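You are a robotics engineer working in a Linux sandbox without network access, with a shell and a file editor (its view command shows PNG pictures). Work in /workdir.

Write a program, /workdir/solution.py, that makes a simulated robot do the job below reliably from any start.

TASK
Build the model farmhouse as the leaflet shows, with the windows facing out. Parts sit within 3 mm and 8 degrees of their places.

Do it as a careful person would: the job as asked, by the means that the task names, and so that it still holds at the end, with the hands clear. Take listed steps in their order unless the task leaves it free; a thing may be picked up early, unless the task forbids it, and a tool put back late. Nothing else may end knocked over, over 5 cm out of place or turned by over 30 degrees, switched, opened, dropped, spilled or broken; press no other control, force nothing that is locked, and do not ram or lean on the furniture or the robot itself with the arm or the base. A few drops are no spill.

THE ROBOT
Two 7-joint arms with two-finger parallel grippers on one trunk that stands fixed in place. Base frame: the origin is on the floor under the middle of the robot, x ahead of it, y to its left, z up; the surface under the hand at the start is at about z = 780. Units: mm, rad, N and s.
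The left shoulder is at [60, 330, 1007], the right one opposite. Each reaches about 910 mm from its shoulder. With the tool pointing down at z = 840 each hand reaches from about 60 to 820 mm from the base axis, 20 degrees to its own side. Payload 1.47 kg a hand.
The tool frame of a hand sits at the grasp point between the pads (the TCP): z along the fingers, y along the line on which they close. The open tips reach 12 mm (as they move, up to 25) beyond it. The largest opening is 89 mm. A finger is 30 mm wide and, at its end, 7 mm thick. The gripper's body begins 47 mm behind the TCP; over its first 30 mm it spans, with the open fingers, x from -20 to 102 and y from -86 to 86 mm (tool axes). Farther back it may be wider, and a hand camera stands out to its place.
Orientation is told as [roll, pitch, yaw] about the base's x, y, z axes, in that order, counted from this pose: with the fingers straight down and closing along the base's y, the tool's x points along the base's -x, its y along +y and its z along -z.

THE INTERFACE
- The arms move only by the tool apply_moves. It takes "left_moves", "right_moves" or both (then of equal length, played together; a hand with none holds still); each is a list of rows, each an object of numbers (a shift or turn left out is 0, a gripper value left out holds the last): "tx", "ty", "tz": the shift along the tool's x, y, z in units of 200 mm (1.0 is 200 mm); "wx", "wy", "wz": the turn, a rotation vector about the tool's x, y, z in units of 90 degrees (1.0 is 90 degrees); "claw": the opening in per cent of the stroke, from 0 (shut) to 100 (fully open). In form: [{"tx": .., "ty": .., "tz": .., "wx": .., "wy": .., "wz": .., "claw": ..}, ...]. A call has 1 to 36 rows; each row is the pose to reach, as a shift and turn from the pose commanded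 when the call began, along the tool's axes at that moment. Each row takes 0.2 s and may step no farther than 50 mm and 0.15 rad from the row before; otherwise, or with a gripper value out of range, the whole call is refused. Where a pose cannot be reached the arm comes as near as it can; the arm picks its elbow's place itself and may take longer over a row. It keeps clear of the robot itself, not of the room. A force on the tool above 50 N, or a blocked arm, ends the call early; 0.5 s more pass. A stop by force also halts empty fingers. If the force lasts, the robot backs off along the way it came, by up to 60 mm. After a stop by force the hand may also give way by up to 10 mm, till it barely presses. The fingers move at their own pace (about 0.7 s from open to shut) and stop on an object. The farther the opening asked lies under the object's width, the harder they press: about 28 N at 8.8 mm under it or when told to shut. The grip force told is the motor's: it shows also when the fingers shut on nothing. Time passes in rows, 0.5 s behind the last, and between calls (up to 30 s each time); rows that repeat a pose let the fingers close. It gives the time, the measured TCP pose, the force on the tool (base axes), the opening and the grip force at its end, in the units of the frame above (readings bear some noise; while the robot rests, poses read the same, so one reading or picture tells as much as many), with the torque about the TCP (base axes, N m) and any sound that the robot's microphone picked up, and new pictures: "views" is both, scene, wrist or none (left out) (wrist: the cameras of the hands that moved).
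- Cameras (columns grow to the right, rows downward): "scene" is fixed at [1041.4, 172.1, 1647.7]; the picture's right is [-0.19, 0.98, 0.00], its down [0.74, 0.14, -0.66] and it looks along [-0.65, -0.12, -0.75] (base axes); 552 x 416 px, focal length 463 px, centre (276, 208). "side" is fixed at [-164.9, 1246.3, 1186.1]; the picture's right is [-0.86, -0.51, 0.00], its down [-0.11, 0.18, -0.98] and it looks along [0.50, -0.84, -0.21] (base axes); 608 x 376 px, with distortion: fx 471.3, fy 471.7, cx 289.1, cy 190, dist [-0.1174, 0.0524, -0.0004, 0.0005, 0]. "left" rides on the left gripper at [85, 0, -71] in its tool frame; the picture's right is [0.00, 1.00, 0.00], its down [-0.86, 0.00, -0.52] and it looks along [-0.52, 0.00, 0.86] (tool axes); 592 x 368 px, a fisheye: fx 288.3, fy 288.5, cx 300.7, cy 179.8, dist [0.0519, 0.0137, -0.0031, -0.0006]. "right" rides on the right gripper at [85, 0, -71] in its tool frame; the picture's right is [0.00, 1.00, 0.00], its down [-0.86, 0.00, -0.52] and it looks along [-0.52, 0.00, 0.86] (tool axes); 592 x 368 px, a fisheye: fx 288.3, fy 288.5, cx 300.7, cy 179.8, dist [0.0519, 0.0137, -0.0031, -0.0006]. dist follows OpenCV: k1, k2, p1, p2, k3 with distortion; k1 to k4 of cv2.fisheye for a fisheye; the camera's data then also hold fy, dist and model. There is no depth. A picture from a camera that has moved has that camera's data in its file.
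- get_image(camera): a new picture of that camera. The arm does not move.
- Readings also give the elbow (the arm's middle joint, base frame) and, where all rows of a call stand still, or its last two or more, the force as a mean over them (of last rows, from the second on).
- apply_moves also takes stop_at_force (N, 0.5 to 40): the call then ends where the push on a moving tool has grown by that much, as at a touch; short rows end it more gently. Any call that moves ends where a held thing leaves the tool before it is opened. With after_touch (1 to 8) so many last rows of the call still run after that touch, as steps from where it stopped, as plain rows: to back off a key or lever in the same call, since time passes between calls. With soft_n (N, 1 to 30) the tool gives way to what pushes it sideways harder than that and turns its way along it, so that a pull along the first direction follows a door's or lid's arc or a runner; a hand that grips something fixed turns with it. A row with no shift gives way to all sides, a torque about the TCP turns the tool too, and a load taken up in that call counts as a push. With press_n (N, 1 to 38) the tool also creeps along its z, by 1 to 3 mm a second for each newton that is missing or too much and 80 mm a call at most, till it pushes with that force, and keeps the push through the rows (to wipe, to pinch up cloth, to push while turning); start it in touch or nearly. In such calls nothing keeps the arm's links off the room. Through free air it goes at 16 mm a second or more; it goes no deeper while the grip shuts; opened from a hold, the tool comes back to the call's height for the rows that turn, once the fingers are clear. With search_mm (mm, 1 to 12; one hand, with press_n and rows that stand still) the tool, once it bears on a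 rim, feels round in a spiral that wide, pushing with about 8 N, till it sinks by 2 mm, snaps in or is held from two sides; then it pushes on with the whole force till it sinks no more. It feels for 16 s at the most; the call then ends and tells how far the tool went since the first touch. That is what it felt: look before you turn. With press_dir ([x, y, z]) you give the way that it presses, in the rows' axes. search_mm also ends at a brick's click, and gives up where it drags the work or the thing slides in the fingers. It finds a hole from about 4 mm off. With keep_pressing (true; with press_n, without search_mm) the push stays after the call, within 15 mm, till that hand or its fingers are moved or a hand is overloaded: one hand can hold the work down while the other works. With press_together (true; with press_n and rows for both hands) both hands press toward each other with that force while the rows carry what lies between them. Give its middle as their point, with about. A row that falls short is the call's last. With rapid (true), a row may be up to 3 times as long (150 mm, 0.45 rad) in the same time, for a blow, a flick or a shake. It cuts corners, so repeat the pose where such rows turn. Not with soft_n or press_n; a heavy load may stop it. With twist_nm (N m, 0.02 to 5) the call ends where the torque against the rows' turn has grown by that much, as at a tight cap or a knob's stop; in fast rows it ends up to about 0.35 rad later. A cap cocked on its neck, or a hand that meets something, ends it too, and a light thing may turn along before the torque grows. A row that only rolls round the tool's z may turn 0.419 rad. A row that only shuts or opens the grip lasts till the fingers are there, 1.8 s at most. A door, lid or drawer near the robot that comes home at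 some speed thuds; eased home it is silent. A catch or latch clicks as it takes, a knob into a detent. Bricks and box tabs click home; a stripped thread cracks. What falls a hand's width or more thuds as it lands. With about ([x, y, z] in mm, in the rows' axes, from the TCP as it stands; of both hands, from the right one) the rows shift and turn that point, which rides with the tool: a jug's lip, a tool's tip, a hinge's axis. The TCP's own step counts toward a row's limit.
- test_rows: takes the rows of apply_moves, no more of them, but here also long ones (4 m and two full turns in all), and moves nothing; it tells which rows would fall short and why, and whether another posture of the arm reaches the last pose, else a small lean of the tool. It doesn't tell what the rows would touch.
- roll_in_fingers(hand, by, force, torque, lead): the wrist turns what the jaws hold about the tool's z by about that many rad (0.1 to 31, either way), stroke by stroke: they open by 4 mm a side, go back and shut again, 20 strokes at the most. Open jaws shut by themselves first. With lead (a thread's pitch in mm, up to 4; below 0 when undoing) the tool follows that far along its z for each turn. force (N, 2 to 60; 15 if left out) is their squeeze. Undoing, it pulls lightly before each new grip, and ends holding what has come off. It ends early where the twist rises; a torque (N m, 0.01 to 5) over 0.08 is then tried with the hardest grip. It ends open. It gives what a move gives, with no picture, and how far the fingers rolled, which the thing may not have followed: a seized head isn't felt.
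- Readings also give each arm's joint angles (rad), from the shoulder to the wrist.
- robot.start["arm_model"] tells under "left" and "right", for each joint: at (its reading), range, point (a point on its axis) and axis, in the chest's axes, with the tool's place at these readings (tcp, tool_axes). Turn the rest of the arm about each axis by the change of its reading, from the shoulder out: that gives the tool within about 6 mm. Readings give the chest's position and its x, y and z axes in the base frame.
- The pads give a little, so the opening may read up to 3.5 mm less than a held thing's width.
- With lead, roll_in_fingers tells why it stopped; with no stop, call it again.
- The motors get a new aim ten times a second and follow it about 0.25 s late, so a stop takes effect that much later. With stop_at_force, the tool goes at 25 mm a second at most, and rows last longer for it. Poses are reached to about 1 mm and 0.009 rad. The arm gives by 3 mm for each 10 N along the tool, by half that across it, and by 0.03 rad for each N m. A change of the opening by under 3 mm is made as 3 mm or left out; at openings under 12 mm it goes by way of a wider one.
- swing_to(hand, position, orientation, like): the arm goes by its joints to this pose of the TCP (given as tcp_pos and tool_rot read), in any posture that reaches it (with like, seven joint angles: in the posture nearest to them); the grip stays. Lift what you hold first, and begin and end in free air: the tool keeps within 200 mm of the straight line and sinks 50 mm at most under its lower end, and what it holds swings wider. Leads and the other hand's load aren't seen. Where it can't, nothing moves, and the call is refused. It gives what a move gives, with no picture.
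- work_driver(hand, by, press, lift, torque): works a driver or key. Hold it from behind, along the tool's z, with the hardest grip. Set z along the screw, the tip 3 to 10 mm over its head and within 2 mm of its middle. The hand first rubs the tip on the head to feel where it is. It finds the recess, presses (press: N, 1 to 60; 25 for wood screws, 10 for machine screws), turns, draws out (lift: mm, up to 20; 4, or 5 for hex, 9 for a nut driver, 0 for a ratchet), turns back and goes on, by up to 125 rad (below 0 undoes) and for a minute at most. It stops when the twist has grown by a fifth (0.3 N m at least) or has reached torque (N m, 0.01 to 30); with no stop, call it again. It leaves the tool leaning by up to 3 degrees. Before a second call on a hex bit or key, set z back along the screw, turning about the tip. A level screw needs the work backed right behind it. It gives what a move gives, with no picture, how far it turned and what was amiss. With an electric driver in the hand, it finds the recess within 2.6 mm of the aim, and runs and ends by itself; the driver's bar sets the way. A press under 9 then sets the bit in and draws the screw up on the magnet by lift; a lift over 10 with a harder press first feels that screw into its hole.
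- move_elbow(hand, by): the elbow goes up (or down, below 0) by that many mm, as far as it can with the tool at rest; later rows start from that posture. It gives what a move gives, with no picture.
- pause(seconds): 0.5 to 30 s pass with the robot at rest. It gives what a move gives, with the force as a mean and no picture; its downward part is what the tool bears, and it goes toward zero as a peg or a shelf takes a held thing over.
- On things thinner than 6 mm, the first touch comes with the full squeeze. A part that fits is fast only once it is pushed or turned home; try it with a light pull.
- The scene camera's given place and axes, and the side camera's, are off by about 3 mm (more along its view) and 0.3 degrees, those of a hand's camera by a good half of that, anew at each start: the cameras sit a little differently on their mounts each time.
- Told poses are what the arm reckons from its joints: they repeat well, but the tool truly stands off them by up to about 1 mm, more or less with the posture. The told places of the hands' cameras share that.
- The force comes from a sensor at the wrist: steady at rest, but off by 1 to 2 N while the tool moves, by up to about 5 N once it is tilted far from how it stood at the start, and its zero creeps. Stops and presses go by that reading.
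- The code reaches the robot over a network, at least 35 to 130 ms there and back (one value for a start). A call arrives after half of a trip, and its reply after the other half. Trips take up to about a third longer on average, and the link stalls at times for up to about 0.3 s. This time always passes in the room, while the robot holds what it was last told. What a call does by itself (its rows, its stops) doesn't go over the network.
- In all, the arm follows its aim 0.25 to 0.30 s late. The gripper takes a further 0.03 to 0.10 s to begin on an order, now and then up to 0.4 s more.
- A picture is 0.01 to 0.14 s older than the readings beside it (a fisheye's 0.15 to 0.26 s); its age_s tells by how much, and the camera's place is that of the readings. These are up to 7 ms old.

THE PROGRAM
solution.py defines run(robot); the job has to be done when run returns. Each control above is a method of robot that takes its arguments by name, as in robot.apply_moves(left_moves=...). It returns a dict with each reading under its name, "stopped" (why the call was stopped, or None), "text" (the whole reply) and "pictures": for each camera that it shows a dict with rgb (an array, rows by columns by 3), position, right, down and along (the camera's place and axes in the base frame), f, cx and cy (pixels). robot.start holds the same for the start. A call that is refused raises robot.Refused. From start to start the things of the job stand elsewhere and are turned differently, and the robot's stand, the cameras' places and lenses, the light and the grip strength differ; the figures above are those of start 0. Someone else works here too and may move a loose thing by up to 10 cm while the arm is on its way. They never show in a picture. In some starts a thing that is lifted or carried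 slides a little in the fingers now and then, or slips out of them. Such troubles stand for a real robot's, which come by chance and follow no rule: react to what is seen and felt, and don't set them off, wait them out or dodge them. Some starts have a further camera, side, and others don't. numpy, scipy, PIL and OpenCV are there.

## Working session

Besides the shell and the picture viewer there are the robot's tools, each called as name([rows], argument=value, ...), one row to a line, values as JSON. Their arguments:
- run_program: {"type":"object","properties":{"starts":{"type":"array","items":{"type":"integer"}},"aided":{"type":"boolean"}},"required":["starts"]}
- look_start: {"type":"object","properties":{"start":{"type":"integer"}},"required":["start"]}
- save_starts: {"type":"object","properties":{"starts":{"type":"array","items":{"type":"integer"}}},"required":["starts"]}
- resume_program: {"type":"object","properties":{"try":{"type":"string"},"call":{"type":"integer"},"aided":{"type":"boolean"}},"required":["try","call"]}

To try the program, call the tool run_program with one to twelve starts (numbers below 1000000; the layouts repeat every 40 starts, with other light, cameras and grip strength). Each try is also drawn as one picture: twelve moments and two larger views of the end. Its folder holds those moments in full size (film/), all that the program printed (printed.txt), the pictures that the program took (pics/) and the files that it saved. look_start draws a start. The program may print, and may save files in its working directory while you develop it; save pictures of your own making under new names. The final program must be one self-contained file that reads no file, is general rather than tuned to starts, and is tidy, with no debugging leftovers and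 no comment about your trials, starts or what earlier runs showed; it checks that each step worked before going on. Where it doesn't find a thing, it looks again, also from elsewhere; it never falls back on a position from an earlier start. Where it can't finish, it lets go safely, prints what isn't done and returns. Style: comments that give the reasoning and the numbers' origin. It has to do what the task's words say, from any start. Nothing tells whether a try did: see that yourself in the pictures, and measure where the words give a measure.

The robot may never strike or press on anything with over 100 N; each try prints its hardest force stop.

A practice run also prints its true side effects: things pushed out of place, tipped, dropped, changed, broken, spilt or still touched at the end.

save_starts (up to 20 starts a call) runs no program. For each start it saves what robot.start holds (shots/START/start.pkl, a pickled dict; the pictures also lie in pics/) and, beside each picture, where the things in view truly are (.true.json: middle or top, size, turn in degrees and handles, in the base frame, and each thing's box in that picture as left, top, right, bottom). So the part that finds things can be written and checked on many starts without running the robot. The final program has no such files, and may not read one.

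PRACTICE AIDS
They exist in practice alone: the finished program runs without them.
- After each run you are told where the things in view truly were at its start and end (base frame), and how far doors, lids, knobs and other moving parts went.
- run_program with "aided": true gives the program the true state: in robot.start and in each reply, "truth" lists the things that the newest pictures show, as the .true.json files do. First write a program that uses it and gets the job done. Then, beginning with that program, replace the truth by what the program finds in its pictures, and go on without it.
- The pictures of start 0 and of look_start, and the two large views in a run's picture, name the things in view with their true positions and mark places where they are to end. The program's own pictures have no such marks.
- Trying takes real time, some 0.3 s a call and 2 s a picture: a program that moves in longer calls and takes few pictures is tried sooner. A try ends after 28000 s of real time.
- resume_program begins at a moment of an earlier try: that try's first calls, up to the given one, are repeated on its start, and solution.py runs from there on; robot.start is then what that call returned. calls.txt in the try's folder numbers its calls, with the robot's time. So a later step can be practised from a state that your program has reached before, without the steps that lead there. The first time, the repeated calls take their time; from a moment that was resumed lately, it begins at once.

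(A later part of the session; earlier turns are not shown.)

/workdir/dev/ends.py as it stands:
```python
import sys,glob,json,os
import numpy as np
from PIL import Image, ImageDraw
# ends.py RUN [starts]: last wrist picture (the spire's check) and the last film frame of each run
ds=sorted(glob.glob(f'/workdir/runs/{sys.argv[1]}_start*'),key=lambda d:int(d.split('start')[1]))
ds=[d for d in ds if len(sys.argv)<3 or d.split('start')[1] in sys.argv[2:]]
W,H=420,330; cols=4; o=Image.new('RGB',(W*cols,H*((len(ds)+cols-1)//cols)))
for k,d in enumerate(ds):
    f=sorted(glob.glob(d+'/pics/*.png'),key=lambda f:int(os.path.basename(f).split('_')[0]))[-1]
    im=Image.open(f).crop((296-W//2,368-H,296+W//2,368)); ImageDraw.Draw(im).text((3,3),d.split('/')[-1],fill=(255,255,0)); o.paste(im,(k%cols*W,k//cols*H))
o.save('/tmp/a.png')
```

run_program(starts=[5003,1030,1035,1022,6043,6005,6014,6031])

```text
start 5003: the program ran to its end; ended at 1513 s after 764 calls; force stops 0; side effects: none; picture: runs/046_start5003/film.png
truly, at the start (base frame, mm): farmhouse base middle [701.0, -100.0, 817.0], turned -90.0 degrees; model balcony middle [568.0, -219.0, 800.0], turned -156.0 degrees; model water trough middle [788.0, -331.0, 798.0], turned -178.0 degrees; long beam middle [612.0, 335.0, 798.0], turned 0.0 degrees; long beam middle [612.0, 294.0, 798.0], turned 0.0 degrees; short beam middle [612.0, 171.0, 798.0], turned 0.0 degrees; short beam middle [588.0, -54.0, 798.0], turned -109.0 degrees; window beam middle [721.0, 285.0, 798.0], turned -90.0 degrees; window beam middle [721.0, 120.0, 798.0], turned -90.0 degrees; short beam middle [616.0, 58.0, 798.0], turned 47.0 degrees; short beam middle [540.0, -5.0, 798.0], turned -89.0 degrees; long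 beam middle [612.0, 253.0, 798.0], turned 0.0 degrees; long beam middle [612.0, 212.0, 798.0], turned 0.0 degrees; short beam middle [783.0, 336.0, 798.0], turned -80.0 degrees; short beam middle [770.0, 120.0, 798.0], turned -90.0 degrees; model gable middle [565.0, -475.0, 809.0], turned -90.0 degrees
truly, at the end (base frame, mm): farmhouse base middle [701.0, -100.0, 817.0], turned -90.0 degrees; model balcony middle [657.0, -100.0, 848.0], turned -90.0 degrees; model water trough middle [663.0, -181.0, 805.0], turned -90.0 degrees; long beam middle [751.0, -99.0, 881.0], turned -90.0 degrees; long beam middle [751.0, -99.0, 846.0], turned 90.0 degrees; short beam middle [715.0, -53.0, 873.0], turned 0.0 degrees; short beam middle [715.0, -145.0, 873.0], turned 180.0 degrees; window beam middle [752.0, -100.0, 864.0], turned 90.0 degrees; window beam middle [679.0, -100.0, 864.0], turned -90.0 degrees; short beam middle [715.0, -146.0, 855.0], turned 0.0 degrees; short beam middle [715.0, -54.0, 855.0], turned 180.0 degrees; long beam middle [679.0, -100.0, 846.0], turned 90.0 degrees; long beam middle [679.0, -99.0, 881.0], turned -90.0 degrees; short beam middle [715.0, -53.0, 890.0], turned -179.0 degrees; short beam middle [715.0, -145.0, 890.0], turned 1.0 degrees; model gable middle [678.0, -99.0, 911.0], turned -90.0 degrees
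[542] the right arm has no way to where it is needed
[547] the right arm has no way to where it is needed
[553] the right arm has no way to where it is needed
[585] the house is no longer where it was
[591] something lies where the roof was to be set down
RING 18 views | roof -0.4 -1.3 -0.6 =1.5 ang 0.1 | turret 0.1 -1.0 1.0 =1.4 ang 1.2 | chimney 0.1 -1.1 -0.2 =1.1 ang 0.4 | spire -0.2 -0.6 0.6 =0.9 ang 1.5

start 1030: the program ran to its end; ended at 2009 s after 966 calls; force stops 0; side effects: none; picture: runs/046_start1030/film.png
truly, at the start (base frame, mm): farmhouse base middle [501.0, -50.0, 817.0], turned -90.0 degrees; model balcony middle [365.0, -105.0, 800.0], turned 124.0 degrees; model water trough middle [362.0, 45.0, 798.0], turned 115.0 degrees; long beam middle [432.0, 387.0, 798.0], turned 169.0 degrees; long beam middle [412.0, 344.0, 798.0], turned 0.0 degrees; short beam middle [412.0, 221.0, 798.0], turned 0.0 degrees; short beam middle [412.0, 180.0, 798.0], turned 0.0 degrees; window beam middle [586.0, 308.0, 798.0], turned -174.0 degrees; window beam middle [521.0, 170.0, 798.0], turned -90.0 degrees; short beam middle [412.0, 139.0, 798.0], turned 0.0 degrees; short beam middle [412.0, 98.0, 798.0], turned 0.0 degrees; long beam middle [412.0, 303.0, 798.0], turned 0.0 degrees; long beam middle [412.0, 262.0, 798.0], turned 0.0 degrees; short beam middle [595.0, 407.0, 798.0], turned -70.0 degrees; short beam middle [607.0, 233.0, 798.0], turned 150.0 degrees; model gable middle [365.0, -425.0, 809.0], turned -90.0 degrees
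truly, at the end (base frame, mm): farmhouse base middle [501.0, -50.0, 817.0], turned -90.0 degrees; model balcony middle [458.0, -50.0, 848.0], turned -89.0 degrees; model water trough middle [463.0, -130.0, 805.0], turned 90.0 degrees; long beam middle [479.0, -50.0, 881.0], turned 90.0 degrees; long beam middle [551.0, -49.0, 881.0], turned 90.0 degrees; short beam middle [515.0, -4.0, 873.0], turned 0.0 degrees; short beam middle [515.0, -96.0, 855.0], turned 0.0 degrees; window beam middle [552.0, -50.0, 864.0], turned 90.0 degrees; window beam middle [478.0, -50.0, 864.0], turned -90.0 degrees; short beam middle [515.0, -3.0, 890.0], turned 0.0 degrees; short beam middle [515.0, -4.0, 855.0], turned 0.0 degrees; long beam middle [551.0, -49.0, 846.0], turned 90.0 degrees; long beam middle [479.0, -49.0, 846.0], turned -90.0 degrees; short beam middle [515.0, -96.0, 873.0], turned -180.0 degrees; short beam middle [515.0, -95.0, 890.0], turned -180.0 degrees; model gable middle [551.0, -49.0, 911.0], turned -90.0 degrees
[74] dropped
[125] the long beam is no longer where it was
[188] the left arm was stopped on its way (stopped in row 3 (left hand): the held thing left the tool; the commanded pose is now the measured one)
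[212] dropped
[252] dropped
[341] dropped
[405] dropped
[516] the right arm has no way to where it is needed
[553] dropped
[629] dropped
[688] dropped
[721] the right arm was stopped on its way (stopped in row 3 (right hand): the held thing left the tool; the commanded pose is now the measured one)
[742] the house is no longer where it was
[841] dropped
RING 21 views | roof -0.5 -0.3 -0.6 =0.8 ang 0.2 | turret -0.2 -0.5 1.2 =1.3 ang 4.1 | chimney -0.0 0.4 -0.2 =0.5 ang 1.2 | spire 0.0 -0.2 0.4 =0.5 ang 1.3

start 1035: the program ran to its end; ended at 2542 s after 1165 calls; force stops 0; side effects: none; picture: runs/046_start1035/film.png
truly, at the start (base frame, mm): farmhouse base middle [542.0, -48.0, 817.0], turned -90.0 degrees; model balcony middle [430.0, -302.0, 800.0], turned -60.0 degrees; model water trough middle [511.0, -230.0, 798.0], turned -94.0 degrees; long beam middle [452.0, 387.0, 798.0], turned 0.0 degrees; long beam middle [453.0, 346.0, 798.0], turned 0.0 degrees; short beam middle [394.0, 63.0, 798.0], turned 72.0 degrees; short beam middle [453.0, 182.0, 798.0], turned 0.0 degrees; window beam middle [571.0, 415.0, 798.0], turned 101.0 degrees; window beam middle [573.0, 256.0, 798.0], turned 91.0 degrees; short beam middle [453.0, 141.0, 798.0], turned 0.0 degrees; short beam middle [487.0, 86.0, 798.0], turned -175.0 degrees; long beam middle [453.0, 305.0, 798.0], turned 0.0 degrees; long beam middle [453.0, 264.0, 798.0], turned 0.0 degrees; short beam middle [479.0, 234.0, 798.0], turned -176.0 degrees; short beam middle [631.0, 206.0, 798.0], turned -123.0 degrees; model gable middle [406.0, -423.0, 809.0], turned -90.0 degrees
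truly, at the end (base frame, mm): farmhouse base middle [542.0, -47.0, 817.0], turned -90.0 degrees; model balcony middle [498.0, -48.0, 848.0], turned -90.0 degrees; model water trough middle [503.0, -128.0, 805.0], turned -90.0 degrees; long beam middle [521.0, -47.0, 881.0], turned -90.0 degrees; long beam middle [521.0, -48.0, 846.0], turned -90.0 degrees; short beam middle [557.0, -1.0, 890.0], turned 0.0 degrees; short beam middle [556.0, -2.0, 855.0], turned 0.0 degrees; window beam middle [519.0, -48.0, 864.0], turned -90.0 degrees; window beam middle [593.0, -47.0, 864.0], turned -90.0 degrees; short beam middle [556.0, -94.0, 855.0], turned 0.0 degrees; short beam middle [557.0, -93.0, 890.0], turned 0.0 degrees; long beam middle [593.0, -48.0, 846.0], turned -90.0 degrees; long beam middle [593.0, -48.0, 881.0], turned 90.0 degrees; short beam middle [556.0, -2.0, 873.0], turned 180.0 degrees; short beam middle [556.0, -94.0, 873.0], turned 180.0 degrees; model gable middle [521.0, -47.0, 911.0], turned -90.0 degrees
[43] dropped
[73] the balcony lies 4 mm and 0 degrees from where it was
[142] dropped
[206] dropped
[270] dropped
[335] dropped
[439] dropped
[500] dropped
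[573] dropped
[733] dropped
[843] the house is no longer where it was
[907] dropped
[1044] dropped
RING 21 views | roof -0.8 0.8 -0.5 =1.3 ang 0.2 | turret -0.8 0.7 1.0 =1.5 ang 2.5 | chimney -0.8 0.2 -0.2 =0.9 ang 1.4 | spire -0.5 0.3 0.7 =0.9 ang 0.7

start 1022: the program ran to its end; ended at 2140 s after 979 calls; force stops 0; side effects: none; picture: runs/046_start1022/film.png
truly, at the start (base frame, mm): farmhouse base middle [483.0, -167.0, 817.0], turned -90.0 degrees; model balcony middle [375.0, -285.0, 800.0], turned -90.0 degrees; model water trough middle [475.0, -357.0, 798.0], turned -100.0 degrees; long beam middle [423.0, 246.0, 798.0], turned -177.0 degrees; long beam middle [412.0, 294.0, 798.0], turned 0.0 degrees; short beam middle [426.0, 189.0, 798.0], turned -27.0 degrees; short beam middle [412.0, 130.0, 798.0], turned 0.0 degrees; window beam middle [521.0, 285.0, 798.0], turned -90.0 degrees; window beam middle [521.0, 120.0, 798.0], turned -90.0 degrees; short beam middle [385.0, 366.0, 796.0], turned -17.0 degrees; short beam middle [412.0, 48.0, 798.0], turned 0.0 degrees; long beam middle [597.0, 207.0, 798.0], turned 90.0 degrees; long beam middle [407.0, 83.0, 798.0], turned 172.0 degrees; short beam middle [570.0, 285.0, 798.0], turned -90.0 degrees; short beam middle [570.0, 120.0, 798.0], turned -90.0 degrees; model gable middle [338.0, -326.0, 809.0], turned 95.0 degrees
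truly, at the end (base frame, mm): farmhouse base middle [483.0, -167.0, 817.0], turned -90.0 degrees; model balcony middle [439.0, -166.0, 848.0], turned -90.0 degrees; model water trough middle [444.0, -246.0, 805.0], turned -90.0 degrees; long beam middle [533.0, -167.0, 846.0], turned 89.0 degrees; long beam middle [534.0, -168.0, 881.0], turned -91.0 degrees; short beam middle [496.0, -213.0, 855.0], turned 180.0 degrees; short beam middle [497.0, -213.0, 873.0], turned -1.0 degrees; window beam middle [534.0, -167.0, 864.0], turned 89.0 degrees; window beam middle [461.0, -166.0, 864.0], turned -91.0 degrees; short beam middle [499.0, -121.0, 890.0], turned 179.0 degrees; short beam middle [498.0, -121.0, 855.0], turned 0.0 degrees; long beam middle [462.0, -167.0, 881.0], turned 89.0 degrees; long beam middle [461.0, -167.0, 846.0], turned 89.0 degrees; short beam middle [499.0, -121.0, 873.0], turned 179.0 degrees; short beam middle [497.0, -213.0, 890.0], turned 179.0 degrees; model gable middle [534.0, -167.0, 911.0], turned 89.0 degrees
[45] dropped
[186] dropped
[256] dropped
[361] dropped
[448] dropped
[527] dropped
[551] something lies where the gable was to be set down
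[554] the right arm was stopped on its way (stopped in row 4 (right hand): the held thing left the tool; the commanded pose is now the measured one)
[574] the left arm was stopped (stopped in row 4 (left hand): the held thing left the tool; the commanded pose is now the measured one)
[647] the right arm was stopped on its way (stopped in row 6 (right hand): the held thing left the tool; the commanded pose is now the measured one)
[666] the house is no longer where it was
[695] dropped
[797] dropped
[818] the right arm was stopped on its way (stopped in row 10 (right hand): the held thing left the tool; the commanded pose is now the measured one)
RING 23 views | roof -0.3 0.8 -0.5 =1.0 ang 0.6 | turret -1.2 0.4 1.3 =1.7 ang 7.0 | chimney -0.0 0.4 -0.3 =0.5 ang 0.8 | spire -0.8 0.7 0.7 =1.3 ang 2.6

start 6043: the program ran to its end; ended at 1529 s after 713 calls; force stops 0; side effects: none; picture: runs/046_start6043/film.png
truly, at the start (base frame, mm): farmhouse base middle [701.0, -100.0, 817.0], turned -90.0 degrees; model balcony middle [568.0, -219.0, 800.0], turned -156.0 degrees; model water trough middle [788.0, -331.0, 798.0], turned -178.0 degrees; long beam middle [612.0, 335.0, 798.0], turned 0.0 degrees; long beam middle [612.0, 294.0, 798.0], turned 0.0 degrees; short beam middle [612.0, 171.0, 798.0], turned 0.0 degrees; short beam middle [588.0, -54.0, 798.0], turned -109.0 degrees; window beam middle [721.0, 285.0, 798.0], turned -90.0 degrees; window beam middle [721.0, 120.0, 798.0], turned -90.0 degrees; short beam middle [616.0, 58.0, 798.0], turned 47.0 degrees; short beam middle [540.0, -5.0, 798.0], turned -89.0 degrees; long beam middle [612.0, 253.0, 798.0], turned 0.0 degrees; long beam middle [612.0, 212.0, 798.0], turned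 0.0 degrees; short beam middle [783.0, 336.0, 798.0], turned -80.0 degrees; short beam middle [770.0, 120.0, 798.0], turned -90.0 degrees; model gable middle [565.0, -475.0, 809.0], turned -90.0 degrees
truly, at the end (base frame, mm): farmhouse base middle [701.0, -100.0, 817.0], turned -90.0 degrees; model balcony middle [657.0, -100.0, 848.0], turned -91.0 degrees; model water trough middle [663.0, -181.0, 805.0], turned -90.0 degrees; long beam middle [752.0, -100.0, 881.0], turned -90.0 degrees; long beam middle [680.0, -100.0, 846.0], turned 90.0 degrees; short beam middle [715.0, -54.0, 873.0], turned 0.0 degrees; short beam middle [715.0, -146.0, 873.0], turned -180.0 degrees; window beam middle [752.0, -100.0, 864.0], turned 90.0 degrees; window beam middle [678.0, -100.0, 864.0], turned -90.0 degrees; short beam middle [715.0, -146.0, 855.0], turned 0.0 degrees; short beam middle [716.0, -54.0, 855.0], turned -180.0 degrees; long beam middle [752.0, -100.0, 846.0], turned 90.0 degrees; long beam middle [679.0, -99.0, 881.0], turned -90.0 degrees; short beam middle [715.0, -54.0, 890.0], turned -180.0 degrees; short beam middle [715.0, -145.0, 890.0], turned 180.0 degrees; model gable middle [679.0, -100.0, 911.0], turned -90.0 degrees
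[528] the house is no longer where it was
RING 18 views | roof -0.2 0.2 -0.1 =0.3 ang 0.4 | turret 0.0 0.0 1.5 =1.5 ang 5.3 | chimney -0.5 -0.1 0.2 =0.6 ang 0.7 | spire 0.6 -0.3 1.2 =1.3 ang 1.6

start 6005: the program ran to its end; ended at 1166 s after 589 calls; force stops 0; side effects: none; picture: runs/046_start6005/film.png
truly, at the start (base frame, mm): farmhouse base middle [499.0, -55.0, 817.0], turned 0.0 degrees; model balcony middle [398.0, -236.0, 800.0], turned 125.0 degrees; model water trough middle [493.0, -206.0, 798.0], turned 3.0 degrees; long beam middle [412.0, 385.0, 798.0], turned 0.0 degrees; long beam middle [412.0, 344.0, 798.0], turned 0.0 degrees; short beam middle [381.0, 230.0, 798.0], turned 175.0 degrees; short beam middle [412.0, 180.0, 798.0], turned 0.0 degrees; window beam middle [521.0, 335.0, 798.0], turned -90.0 degrees; window beam middle [521.0, 155.0, 798.0], turned -89.0 degrees; short beam middle [347.0, -10.0, 798.0], turned -106.0 degrees; short beam middle [412.0, 98.0, 798.0], turned 0.0 degrees; long beam middle [412.0, 303.0, 798.0], turned 0.0 degrees; long beam middle [412.0, 262.0, 798.0], turned 0.0 degrees; short beam middle [600.0, 347.0, 798.0], turned 39.0 degrees; short beam middle [559.0, 118.0, 798.0], turned -87.0 degrees; model gable middle [366.0, -346.0, 809.0], turned -68.0 degrees
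truly, at the end (base frame, mm): farmhouse base middle [499.0, -55.0, 817.0], turned 0.0 degrees; model balcony middle [499.0, -99.0, 848.0], turned 0.0 degrees; model water trough middle [579.0, -93.0, 805.0], turned 0.0 degrees; long beam middle [498.0, -5.0, 846.0], turned 0.0 degrees; long beam middle [499.0, -77.0, 881.0], turned 0.0 degrees; short beam middle [546.0, -40.0, 890.0], turned 90.0 degrees; short beam middle [545.0, -41.0, 873.0], turned -90.0 degrees; window beam middle [498.0, -4.0, 864.0], turned -180.0 degrees; window beam middle [499.0, -77.0, 864.0], turned 0.0 degrees; short beam middle [452.0, -41.0, 855.0], turned -90.0 degrees; short beam middle [454.0, -41.0, 890.0], turned -90.0 degrees; long beam middle [500.0, -5.0, 881.0], turned 0.0 degrees; long beam middle [499.0, -77.0, 846.0], turned 0.0 degrees; short beam middle [453.0, -41.0, 873.0], turned 90.0 degrees; short beam middle [544.0, -41.0, 855.0], turned -90.0 degrees; model gable middle [499.0, -5.0, 911.0], turned 0.0 degrees
[246] the left arm was stopped on its way (stopped in row 9 (left hand): the held thing left the tool; the commanded pose is now the measured one)
[413] the right arm was stopped on its way (stopped in row 4 (right hand): the held thing left the tool; the commanded pose is now the measured one)
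RING 23 views | roof 0.2 0.6 -0.3 =0.7 ang 0.4 | turret -0.0 -0.0 1.5 =1.5 ang 2.1 | chimney -0.4 0.1 -0.3 =0.5 ang 0.4 | spire -0.2 0.5 1.2 =1.3 ang 0.7

start 6014: the program ran to its end; ended at 1236 s after 591 calls; force stops 0; side effects: none; picture: runs/046_start6014/film.png
truly, at the start (base frame, mm): farmhouse base middle [451.0, -50.0, 817.0], turned -90.0 degrees; model balcony middle [430.0, -279.0, 800.0], turned 106.0 degrees; model water trough middle [369.0, -228.0, 798.0], turned 13.0 degrees; long beam middle [362.0, 385.0, 798.0], turned 0.0 degrees; long beam middle [362.0, 344.0, 798.0], turned 0.0 degrees; short beam middle [362.0, 221.0, 798.0], turned 0.0 degrees; short beam middle [362.0, 180.0, 798.0], turned 0.0 degrees; window beam middle [454.0, 165.0, 798.0], turned -104.0 degrees; window beam middle [320.0, 8.0, 798.0], turned -119.0 degrees; short beam middle [362.0, 139.0, 798.0], turned 0.0 degrees; short beam middle [362.0, 98.0, 798.0], turned 0.0 degrees; long beam middle [400.0, 294.0, 798.0], turned 5.0 degrees; long beam middle [362.0, 262.0, 798.0], turned 0.0 degrees; short beam middle [504.0, 403.0, 798.0], turned 130.0 degrees; short beam middle [565.0, 204.0, 796.0], turned -41.0 degrees; model gable middle [315.0, -425.0, 809.0], turned -90.0 degrees
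truly, at the end (base frame, mm): farmhouse base middle [451.0, -50.0, 817.0], turned -90.0 degrees; model balcony middle [407.0, -49.0, 848.0], turned -88.0 degrees; model water trough middle [413.0, -130.0, 805.0], turned 90.0 degrees; long beam middle [429.0, -50.0, 881.0], turned -90.0 degrees; long beam middle [501.0, -50.0, 846.0], turned -90.0 degrees; short beam middle [465.0, -96.0, 890.0], turned 0.0 degrees; short beam middle [465.0, -3.0, 873.0], turned 0.0 degrees; window beam middle [428.0, -49.0, 864.0], turned -89.0 degrees; window beam middle [502.0, -49.0, 864.0], turned 91.0 degrees; short beam middle [465.0, -95.0, 873.0], turned 0.0 degrees; short beam middle [465.0, -96.0, 855.0], turned 0.0 degrees; long beam middle [501.0, -50.0, 881.0], turned -90.0 degrees; long beam middle [429.0, -50.0, 846.0], turned -90.0 degrees; short beam middle [465.0, -4.0, 855.0], turned 0.0 degrees; short beam middle [465.0, -3.0, 890.0], turned 0.0 degrees; model gable middle [501.0, -49.0, 911.0], turned -90.0 degrees
[393] the house is no longer where it was
RING 21 views | roof -0.4 -0.6 -0.5 =0.9 ang 0.2 | turret 0.2 -0.3 1.0 =1.0 ang 2.3 | chimney -0.2 -0.0 -0.1 =0.2 ang 0.8 | spire 0.0 -0.4 0.5 =0.6 ang 2.4

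start 6031: the program ran to its end; ended at 1182 s after 580 calls; force stops 0; side effects: none; picture: runs/046_start6031/film.png
truly, at the start (base frame, mm): farmhouse base middle [510.0, 3.0, 817.0], turned 80.0 degrees; model balcony middle [398.0, -188.0, 800.0], turned 75.0 degrees; model water trough middle [386.0, 38.0, 798.0], turned -170.0 degrees; long beam middle [462.0, 435.0, 798.0], turned 0.0 degrees; long beam middle [486.0, 402.0, 798.0], turned -2.0 degrees; short beam middle [462.0, 271.0, 798.0], turned 0.0 degrees; short beam middle [462.0, 230.0, 798.0], turned 0.0 degrees; window beam middle [571.0, 385.0, 798.0], turned -90.0 degrees; window beam middle [571.0, 220.0, 798.0], turned -90.0 degrees; short beam middle [462.0, 189.0, 798.0], turned 0.0 degrees; short beam middle [462.0, 148.0, 798.0], turned 0.0 degrees; long beam middle [462.0, 353.0, 798.0], turned 0.0 degrees; long beam middle [462.0, 312.0, 798.0], turned 0.0 degrees; short beam middle [665.0, 459.0, 796.0], turned 40.0 degrees; short beam middle [620.0, 220.0, 798.0], turned -90.0 degrees; model gable middle [415.0, -375.0, 809.0], turned -90.0 degrees
truly, at the end (base frame, mm): farmhouse base middle [510.0, 3.0, 817.0], turned 80.0 degrees; model balcony middle [554.0, -5.0, 848.0], turned 80.0 degrees; model water trough middle [560.0, 75.0, 805.0], turned -99.0 degrees; long beam middle [532.0, 0.0, 881.0], turned -100.0 degrees; long beam middle [461.0, 12.0, 881.0], turned -100.0 degrees; short beam middle [504.0, 51.0, 855.0], turned -10.0 degrees; short beam middle [504.0, 51.0, 873.0], turned -10.0 degrees; window beam middle [460.0, 11.0, 864.0], turned -100.0 degrees; window beam middle [533.0, -1.0, 864.0], turned 80.0 degrees; short beam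 middle [488.0, -40.0, 873.0], turned -9.0 degrees; short beam middle [489.0, -40.0, 855.0], turned -10.0 degrees; long beam middle [532.0, 0.0, 846.0], turned -99.0 degrees; long beam middle [461.0, 11.0, 846.0], turned -100.0 degrees; short beam middle [488.0, -40.0, 890.0], turned -10.0 degrees; short beam middle [503.0, 51.0, 890.0], turned -10.0 degrees; model gable middle [460.0, 12.0, 911.0], turned -100.0 degrees
[268] the left arm was stopped on its way (stopped in row 8 (left hand): the held thing left the tool; the commanded pose is now the measured one)
RING 24 views | roof 0.1 0.8 -0.4 =0.8 ang 0.7 | turret 0.3 1.5 1.2 =1.9 ang 1.4 | chimney 0.2 -0.2 0.1 =0.3 ang 1.4 | spire 0.3 0.7 0.7 =1.0 ang 0.8
```

```bash
cd /workdir && cp dev/solution_clean4.py solution.py && grep -c "house is no longer" runs/045_*/printed.txt runs/042_*/printed.txt runs/046_*/printed.txt; for s in 5003 6043 6014 1035; do echo == $s; grep -B8 -A10 "house is no longer" runs/046_start$s/diag.txt | cut -c1-200; done
```

```text
runs/045_start4/printed.txt:0
runs/045_start4023/printed.txt:0
runs/045_start5003/printed.txt:0
runs/045_start5009/printed.txt:0
runs/045_start5015/printed.txt:0
runs/045_start5027/printed.txt:0
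runs/045_start5036/printed.txt:0
runs/045_start83/printed.txt:1
runs/042_start4001/printed.txt:0
runs/042_start4006/printed.txt:0
runs/042_start4012/printed.txt:0
runs/042_start4017/printed.txt:0
runs/042_start4023/printed.txt:0
runs/042_start4028/printed.txt:0
runs/042_start4032/printed.txt:0
runs/042_start4037/printed.txt:0
runs/046_start1022/printed.txt:1
runs/046_start1030/printed.txt:1
runs/046_start1035/printed.txt:1
runs/046_start5003/printed.txt:1
runs/046_start6005/printed.txt:0
runs/046_start6014/printed.txt:1
runs/046_start6031/printed.txt:0
runs/046_start6043/printed.txt:1
== 5003
[1060|557]   lower 2.0 off 0.4 -0.2 0.0 / -0.3 0.3 -0.3 F 0.4 -0.2 0.7 stopped in row 12
[1065|561]   confirm roof 0.37 -1.2 1.3 1.1 / 0.2 -0.1 -0.2
[1097|577] DETECT roof cpu 20 0.68 at 691 -370 820 up -0.00 -0.00 1.00
[1097|577] FIND 5 views; missing []
[1097|577] GRASP right roof at 691 -370 820 cost 4.5 gap 24 tilt 15/15 lean 0 tip 0 10 36 -> 714 -98 901 real 1476
[1121|579]   confirm roof 0.57 0.6 0.1 0.7 / -0.0 -0.4 -0.1
[1126|581]   lower -0.3 off -0.1 -0.3 0.0 / -0.3 0.0 0.4 F -0.3 -0.3 0.3 -
[1135|585]   confirm house 0.19 0.0 0.0 0.0 / 0.0 0.0 0.0
[1135|585] !! the house is no longer where it was
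[1149|589]   load 0.59 0.3 -0.1 5.6 / 0.1 -2.4 0.1 gap 16.0
[1153|591]   lower 6.6 off 0.0 0.2 -0.0 / -0.1 -0.0 -0.3 F -0.5 0.3 1.3 stopped in row 8 
[1153|591] !! something lies where the roof was to be set down
[1156|594]   load 0.59 0.5 0.0 2.9 / -0.1 0.1 0.0 gap 16.0
[1160|596]   lower 3.7 off 0.3 -0.4 0.0 / -0.1 0.0 -0.3 F -0.1 0.2 1.0 stopped in row 9 
[1165|600]   confirm roof 0.63 0.3 0.2 -0.6 / -0.4 -0.0 0.1
[1182|610] DETECT house cpu 7 0.39 at 701 -99 859 up 0.00 0.00 1.00
[1182|610] DETECT roof cpu 1 0.56 at 670 -446 818 up -0.00 -0.00 1.00
[1182|610] FIND 5 views; missing []
[1182|610] GRASP right roof at 670 -446 818 cost 1.1 gap 24 tilt 15/15 lean 0 tip 0 2 34 -> 715 -99 900 real 1574
== 6043
[1074|510]   lower 0.7 off -0.2 0.5 -0.0 / -0.1 0.1 0.3 F -0.2 -0.5 0.1 -
[1083|514]   load 0.63 -0.1 -1.2 1.2 / 2.7 0.0 -0.2 gap 16.5
[1088|516]   lower 1.5 off 0.4 -0.9 -0.0 / -0.1 -0.1 0.2 F 0.5 -0.8 0.7 stopped in row 12
[1094|520]   confirm roof 0.52 -0.2 0.1 0.1 / 0.1 0.3 0.1
[1094|520] GRASP right roof at 625 109 821 cost 1.2 gap 24 tilt 15/15 lean 0 tip 0 2 34 -> 716 -99 901 real 1407
[1100|522]   confirm roof 0.68 0.9 0.4 0.1 / 0.1 -0.2 -0.0
[1105|524]   lower 0.5 off 0.2 0.1 0.0 / -0.2 -0.0 -0.2 F 0.0 -0.8 0.3 -
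[1112|528]   confirm house 0.00 0.0 0.0 0.0 / 0.0 0.0 0.0
[1112|528] !! the house is no longer where it was
[1119|531]   load 0.70 -0.2 -0.0 -0.0 / 0.2 -0.0 0.1 gap 15.9
[1124|533]   lower 1.8 off -0.4 -0.9 -0.0 / -0.3 0.1 0.3 F 0.0 0.2 0.5 stopped in row 11
[1129|537]   confirm roof 0.75 0.3 0.4 0.3 / 0.2 0.1 -0.0
[1150|547] DETECT house cpu 9 0.40 at 702 -100 860 up 0.00 0.00 1.00
[1150|547] DETECT roof cpu 1 0.58 at 671 -447 820 up -0.00 0.00 1.00
[1150|547] FIND 5 views; missing []
[1150|547] GRASP right roof at 671 -447 820 cost 1.0 gap 24 tilt 15/15 lean 0 tip 0 2 34 -> 716 -100 900 real 1483
[1164|549]   confirm roof 0.75 0.4 0.8 2.1 / 0.1 0.1 -0.2
[1169|551]   lower 0.5 off -0.3 -0.3 0.0 / 0.3 0.2 0.1 F 0.4 -0.2 0.8 -
[1177|555]   confirm house 0.00 0.0 0.0 0.0 / 0.0 0.0 0.0
== 6014
[ 794|380]   straight 0 -0.2 -0.3 -0.5 / -0.1 0.1 -0.1 -> -0.2 -0.3 -0.5 / -0.1 0.1 -0.1 F -0.1 -0.2 0.2
[ 803|385]   track 0.38 -0.2 -1.5 -0.6 / -0.4 -0.3 -0.3
[ 803|385]   seat gable 0.54 max 1.3 z -1.2..-0.7 slant 44
[ 803|385] PLACED gable seen off by -0.1 0.3 -1.0 / -0.3 0.2 -0.0 house 465.2 -50.3 789.3 -90.3
[ 803|385] GRASP right roof at 475 -415 820 cost 0.4 gap 24 tilt 0/0 lean 0 tip 0 0 35 -> 465 -50 901 real 1101
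[ 810|387]   confirm roof 0.65 1.0 0.2 0.7 / -0.2 -0.2 0.0
[ 814|389]   lower -0.0 off 0.6 -0.1 0.0 / -0.0 -0.0 -0.3 F 0.1 -0.3 -0.5 -
[ 822|393]   confirm house 0.19 0.0 0.0 0.0 / 0.0 0.0 0.0
[ 822|393] !! the house is no longer where it was
[ 828|396]   load 0.59 -0.9 -0.0 0.3 / -0.0 0.1 0.1 gap 16.0
[ 833|398]   lower 1.8 off -0.2 0.1 0.0 / 0.1 -0.1 -0.1 F -0.1 -0.1 0.0 stopped in row 10
[ 839|402]   confirm roof 0.69 -0.0 -0.1 0.3 / 0.3 -0.0 -0.0
[ 867|414] DETECT house cpu 9 0.40 at 451 -50 860 up 0.00 0.00 1.00
[ 867|414] DETECT roof cpu 1 0.61 at 419 -424 820 up 0.00 0.00 1.00
[ 867|414] FIND 5 views; missing []
[ 883|416] GRASP right roof at 419 -424 820 cost 0.9 gap 24 tilt 0/0 lean 0 tip 0 0 35 -> 465 -50 900 real 1192
[ 886|418]   confirm roof 0.69 1.1 -0.7 0.3 / 0.2 0.1 -0.1
[ 892|420]   lower 0.2 off 0.4 0.3 0.0 / -0.2 0.1 0.0 F 0.2 -0.4 -0.1 -
[ 899|424]   confirm house 0.17 0.0 0.0 0.0 / 0.0 0.0 0.0
== 1035
[1791|829]   straight 4 -1.1 0.8 -0.5 / 0.2 -0.1 0.1 -> 0.3 0.4 -0.4 / 0.2 -0.1 0.2 F -0.1 -0.4 0.0
[1804|835]   track 0.39 -0.7 1.2 -1.1 / 0.5 0.4 0.0
[1804|835]   seat gable 0.58 max 1.7 z -1.1..-0.7 slant 45
[1804|835] PLACED gable seen off by 0.1 1.0 -0.9 / -0.5 -0.1 0.2 house 555.5 -46.8 789.1 -89.8
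[1804|835] GRASP right roof at 567 -412 820 cost 0.4 gap 24 tilt 0/0 lean 0 tip 0 0 35 -> 555 -47 901 real 2308
[1811|837]   confirm roof 0.67 0.5 0.4 1.1 / -0.2 -0.2 0.1
[1816|839]   lower 0.1 off -0.4 -0.4 0.0 / 0.1 0.0 0.1 F 0.0 -0.7 0.4 -
[1823|843]   confirm house 0.20 0.0 0.0 0.0 / 0.0 0.0 0.0
[1823|843] !! the house is no longer where it was
[1830|846]   load 0.60 -0.6 -0.1 0.2 / -0.1 0.2 -0.1 gap 16.0
[1835|848]   lower 1.7 off 0.8 0.2 0.0 / -0.1 -0.0 0.0 F 0.2 -0.5 0.2 stopped in row 11
[1840|852]   confirm roof 0.71 -0.7 0.2 0.3 / -0.3 0.1 -0.0
[1860|861]   swing right -83 -> -13 0.2 0.3 0.1 / 0.1 -0.1 0.1
[1868|865] DETECT house cpu 7 0.37 at 542 -47 860 up 0.00 0.00 1.00
[1868|865] DETECT roof cpu 1 0.51 at 481 -395 818 up 0.00 0.00 1.00
[1868|865] FIND 5 views; missing []
[1882|867] GRASP right roof at 481 -395 818 cost 1.0 gap 24 tilt 0/0 lean 0 tip 0 0 35 -> 556 -47 900 real 2393
[1886|869]   confirm roof 0.44 0.3 -0.9 3.2 / -0.5 0.1 0.3
[1891|871]   lower 0.4 off -0.0 -0.3 0.0 / 0.1 -0.1 0.5 F 0.4 -0.7 0.3 -
```

```bash
cd /workdir && python dev/ends.py 046 && echo ok; cat src/h_handle.py
```

```text
ok


# ----------------------------------------------------------------------------------------------
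# Taking a part and setting it down.
# ----------------------------------------------------------------------------------------------
# Shutting 6 mm under a part's width grips with about 20 N, some thirty times the roof's weight.
SQUEEZE = 6
# The longest pins and notches engage over 10 mm.
ENTRY = 12
# How far a part on the ground, one in a hand, and the house may be from where they are thought to be (see fit).
ON_GROUND, IN_AIR, STANDING = (3, 3, 1, 1, 1, 3), (2, 2, 2, 1.5, 1.5, 1.5), (2, 2, 1.5, 0.3, 0.3, 1)


def go(scene, arm, goal, gap=None):
    """Takes the hand to the goal, and gives the picture from there."""
    arrived = scene.travel(arm, goal, gap, look=True)
    if not arrived and not arm.load:
        scene.park(arm)
        arrived = scene.travel(arm, goal, gap, look=True)
    if not arrived:
        arm.refused.append(goal)
        raise Trouble(f'the {arm.name} arm has no way to where it is needed')
    return arm.view


def move(arm, goal, step=15, look=False):
    """A short straight move that ought to be free. Going down, it is still ready to stop at a touch."""
    options = {'stop_at_force': TOUCH} if goal[2, 3] < arm.pose[2, 3] - 10 else {}
    stopped = arm.follow(line(arm.pose, goal, step), look=look, **options)
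    if stopped:
        raise Trouble(f'the {arm.name} arm was stopped ({stopped})')
    return arm.view


def lower(arm, T, start, step, beyond=0):
    """From start mm above T, goes down to T and a little beyond, till it feels a touch; gives how far
    above T it ended. A stop takes 0.25 s, in which rows of 1 mm add 4 N and rows of 2.5 mm add 10 N.
    The joints stick by up to 0.5 mm; that drops out if the move before this one went down too."""
    top = raised(T, start)
    arm.follow([*line(arm.pose, top, 5), top, *line(top, raised(T, -beyond), step)], stop_at_force=2)
    return (arm.pose[:3, 3] - T[:3, 3]) @ (raised(T, 1) - T)[:3, 3]


def confirm(scene, part, view, spread=ON_GROUND):
    """Brings the part's pose up to date with a new picture. If it is not there, it counts as lost."""
    score, T = refine(part.kind, part.pose, [view], scene.solids(part), spread)
    if score > SEEN:
        part.pose = T
    elif not part.trusted:
        scene.lose(part)
        raise Trouble(f'the {part.kind.name} is no longer where it was')
    part.trusted = False


def grasp(scene, plan, spread=ON_GROUND):
    """Shuts the fingers on the part where it is."""
    arm, part, expected = plan.arm, plan.part, plan.part.pose
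    confirm(scene, part, go(scene, arm, stand_off(arm, part.pose @ plan.tool @ plan.lean), plan.gap), spread)
    part.pose = part.kind.settled(part.pose)
    distance, angle = part.kind.misfit(part.pose, expected)
    if distance > 4 or angle > 6:
        raise Trouble(f'the {part.kind.name} lies {distance:.0f} mm and {angle:.0f} degrees from where it was')
    T = part.pose @ plan.tool @ plan.lean
    scene.tried.append(T)
    move(arm, raised(T, 30), 8)
    short = lower(arm, T, 25, 2.5)
    # An early touch, as on a pad of paper beside the part, does no harm if the pads still reach over it.
    tip = apply(arm.pose, [0, 0, tip_of(plan.width)])
    if short > 1.5 and not (short < 9 and apply(part.pose, part.kind.shape.corners)[:, 2].max() > tip[2] + 3.5):
        scene.lose(part)
        raise Trouble(f'the fingers met something {short:.0f} mm above their grip on the {part.kind.name}')
    # The fingers centre the part between them; in their plane it stays where it lay.
    x, _, z = (inv(T) @ arm.pose)[:3, 3]
    arm.set_gap(plan.width - SQUEEZE)
    arm.load, arm.grip, arm.width = part, inv(T @ shift(x, 0, z) @ inv(plan.lean)) @ part.pose, plan.width
    if abs(arm.gap - plan.width) > 3:
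        arm.load = None
        arm.set_gap(plan.gap)
        scene.lose(part)
        raise Trouble(f'the fingers missed the {part.kind.name}')


def see_load(arm):
    """Measures how the load sits in the fingers; False if the picture does not tell. It can only slide and
    turn in the plane of the pads, and now and then it does, so the fit is also begun from several such slides."""
    shape, pads = arm.load.kind.shape, shift(z=tip_of(arm.width) - 7)

    def fitted(slide, spread, reaches):
        start = arm.pose @ pads @ slide @ inv(pads) @ arm.grip
        T = fit([(shape, UPRIGHT)], start, [arm.view], [], np.array(spread), reaches, arm.pose @ pads)
        return agreement(shape, T, [arm.view], []), T

    def worth(item):
        # A fit that lies farther from what was known has to score better, by up to 60 per cent.
        distance, angle = apart(item[1] @ inv(arm.grip) @ pads, arm.pose @ pads)
        return item[0] / min(1 + distance / 50 + angle / 20, 1.6)

    if not arm.holds():
        raise Trouble(f'the {arm.load.kind.name} has left the fingers')
    # It slides mostly downward, by as much as the pads reach over it.
    x, _, z = apply(arm.grip, shape.face).T
    depth, down = tip_of(arm.width) - z[np.abs(x) < 15].min(initial=tip_of(arm.width) - 8), -unit(arm.pose[2, :3] * [1, 0, 1])
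    fits = [fitted(shift(*aside * X + drop * down) @ turn(Y, angle), (3, 0.4, 3, 0.3, 6, 0.3), (7, 5, 3, 2, 2))
            for aside, drop, angle in itertools.product((0, -6, 6), np.arange(0, (depth - 2) / max(down[2], 0.5), 5), (0, -12, 12))]
    score, T = max(*fits, *(fitted(shift(z=z), (1, 0.4, 1, 0.3, 1.5, 0.3), (4, 3, 2, 2)) for z in (0, 2.5)), key=worth)
    if score > SEEN / 2:
        arm.load.pose, arm.grip = T, inv(arm.pose) @ T
    return score > SEEN / 2


def release_gap(scene, arm, goal):
    """The opening for letting go of the load at the goal; None if the hand has no room there."""
    return opening(scene, goal @ inv(arm.grip), arm.width, scene.obstacles(arm.load), surface(arm.load.kind.shape, goal), 1)[0]


def release(arm, gap):
    """Lets go and backs off."""
    arm.load = None
    arm.set_gap(gap)
    move(arm, raised(arm.pose, HOVER / 2), 8)
    move(arm, stand_off(arm, raised(arm.pose, -HOVER / 2)))


def set_down(scene, arm, goal):
    """Lays the load on the mat. If it is not clear how it hangs, that is done by feel from higher up."""
    part = arm.load
    go(scene, arm, stand_off(arm, goal @ inv(arm.grip)))
    known = see_load(arm)
    gap = release_gap(scene, arm, goal) or arm.width + 8
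    if known:
        move(arm, raised(goal @ inv(arm.grip), 25), 8)
    short = lower(arm, goal @ inv(arm.grip), 6 if known else HOVER, 1.2, 4)
    if known and short > 4:
        raise Trouble(f'something lies where the {part.kind.name} was to be set down')
    corners = apply(part.pose, part.kind.shape.corners)
    part.pose = part.kind.levelled(part.pose, corners[corners[:, 2].argmin()])
    release(arm, gap)
    confirm(scene, part, arm.look())
    part.pose = part.kind.settled(part.pose)


def drag(scene, part, arm, T, way):
    """Draws the part along the ground by the friction of the shut fingers."""
    confirm(scene, part, go(scene, arm, drawn_back(T), 40))
    scene.tried.append(T)
    arm.set_gap(0)
    move(arm, drawn_back(T, 0), 8)
    if lower(arm, T, 8, 1, 6) > -5:
        arm.follow(line(arm.pose, shift(*way) @ arm.pose, 4), press_n=5, press_dir=(-arm.pose[2, :3]).tolist())
    move(arm, drawn_back(arm.pose, 0))
    move(arm, arm.pose @ shift(z=-HOVER))
    arm.set_gap(40)
    scene.lose(part)


def catch_height(kind):
    """How much too high a part stands that has caught: by a notch or the trough's pit, else by a pin."""
    return COURSE / 2 if kind in (*LOGS, TROUGH) else 8


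def feel_rim(arm, T, house):
    """T, corrected in height by a touch: off its place both ways, a log lies on top of the two below.
    It goes 5 mm inward, where a push cannot lever them up, and 9 mm along, away from the balcony."""
    inward = -np.round(unit(apply(inv(house) @ T @ arm.grip, np.zeros(3))[:2]))
    beside = shift(*house[:3, :2] @ (5 * inward + 9 * np.abs(inward[::-1]))) @ T
    move(arm, raised(beside, ENTRY + 5), 5)
    error = lower(arm, beside, ENTRY + 5, 1, -4) - COURSE
    # A slide in the fingers can make the touch some mm early. One that is half a course late has missed the rim.
    T = raised(T, error if -4 < error < 7 else 0)
    move(arm, raised(T, ENTRY + 4), 5)
    return T


def straighten(arm, T):
    """Draws the seated load along within its play. The joints stick, so that may take several moves."""
    for _ in range(6):
        step = difference(T, arm.pose)
        if np.abs(step[:2]).max() > 0.45 or abs(step[5]) > 0.007:
            move(arm, T)


def insert(scene, arm, house, locate):
    """Sets the load into the house. From a picture, locate gives the goal at which it goes in and the home to
    which it is then drawn. The load is measured in the same picture, so that the errors of arm and camera drop out."""
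    def aim():
        if not see_load(arm):
            raise Trouble(f'it is not clear how the {kind.name} sits in the fingers')
        goal, home = locate(arm.view)
        gap = release_gap(scene, arm, goal)
        if gap is None:
            raise Trouble(f'the fingers have no room to set the {kind.name} in as they hold it')
        return goal, home, gap

    kind = arm.load.kind
    # The play is 1 mm each way and nothing is chamfered. After a catch, feel round in steps of a little less.
    offsets = sorted(0.85 * grid(range(-2, 3), range(-2, 3), 0).reshape(-1, 3), key=np.linalg.norm)
    goal, _, _ = aim()
    # With the short lift a log stays in the notch that it has found and draws it along till the other fits too.
    for count, lift in ((9, ENTRY), (9, 2.5), (21, ENTRY)):
        move(arm, raised(goal @ inv(arm.grip), ENTRY + 10), 8, look=True)
        goal, home, gap = aim()
        T = goal @ inv(arm.grip)
        if kind in LOGS:
            T = feel_rim(arm, T, house.pose)
        move(arm, raised(T, ENTRY), 5)
        height = ENTRY
        for offset in offsets[:count]:
            height = lower(arm, shift(*goal[:3, :3] @ offset) @ T, min(height + lift, ENTRY), 1, 4)
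            if not arm.holds():
                raise Trouble(f'the {kind.name} has left the fingers')
            if height < catch_height(kind) / 2:
                straighten(arm, home @ inv(goal) @ raised(T, height + 0.5))
                return release(arm, gap)
    raise Trouble(f'the {kind.name} catches on the way into its place')


def is_seated(scene, part, goal, view):
    """Whether the picture shows every corner of the part much nearer its place than a catch would leave it.
    The play allows it 1 mm sideways, so the fit is told that anything more is rather a matter of height."""
    shape = part.kind.shape
    angle = np.degrees(0.7 / shape.radius)
    fits = [refine(part.kind, T, [view], scene.solids(part), (0.7, 0.7, 2, 3 * angle, 3 * angle, angle))
            for T in (goal, part.pose, shift(z=catch_height(part.kind)) @ goal)]
    score, T = max(fits, key=first)
    if score > SEEN:
        part.pose = T
    errors = apply(T, shape.corners) - apply(goal, shape.corners)
    # Nothing can sink into the house, so a corner that looks too low is half the picture's error.
    errors[errors[:, 2] < 0, 2] /= 2
    return score > SEEN and np.linalg.norm(errors, axis=1).max() < min(0.67 * catch_height(part.kind), 4)
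```

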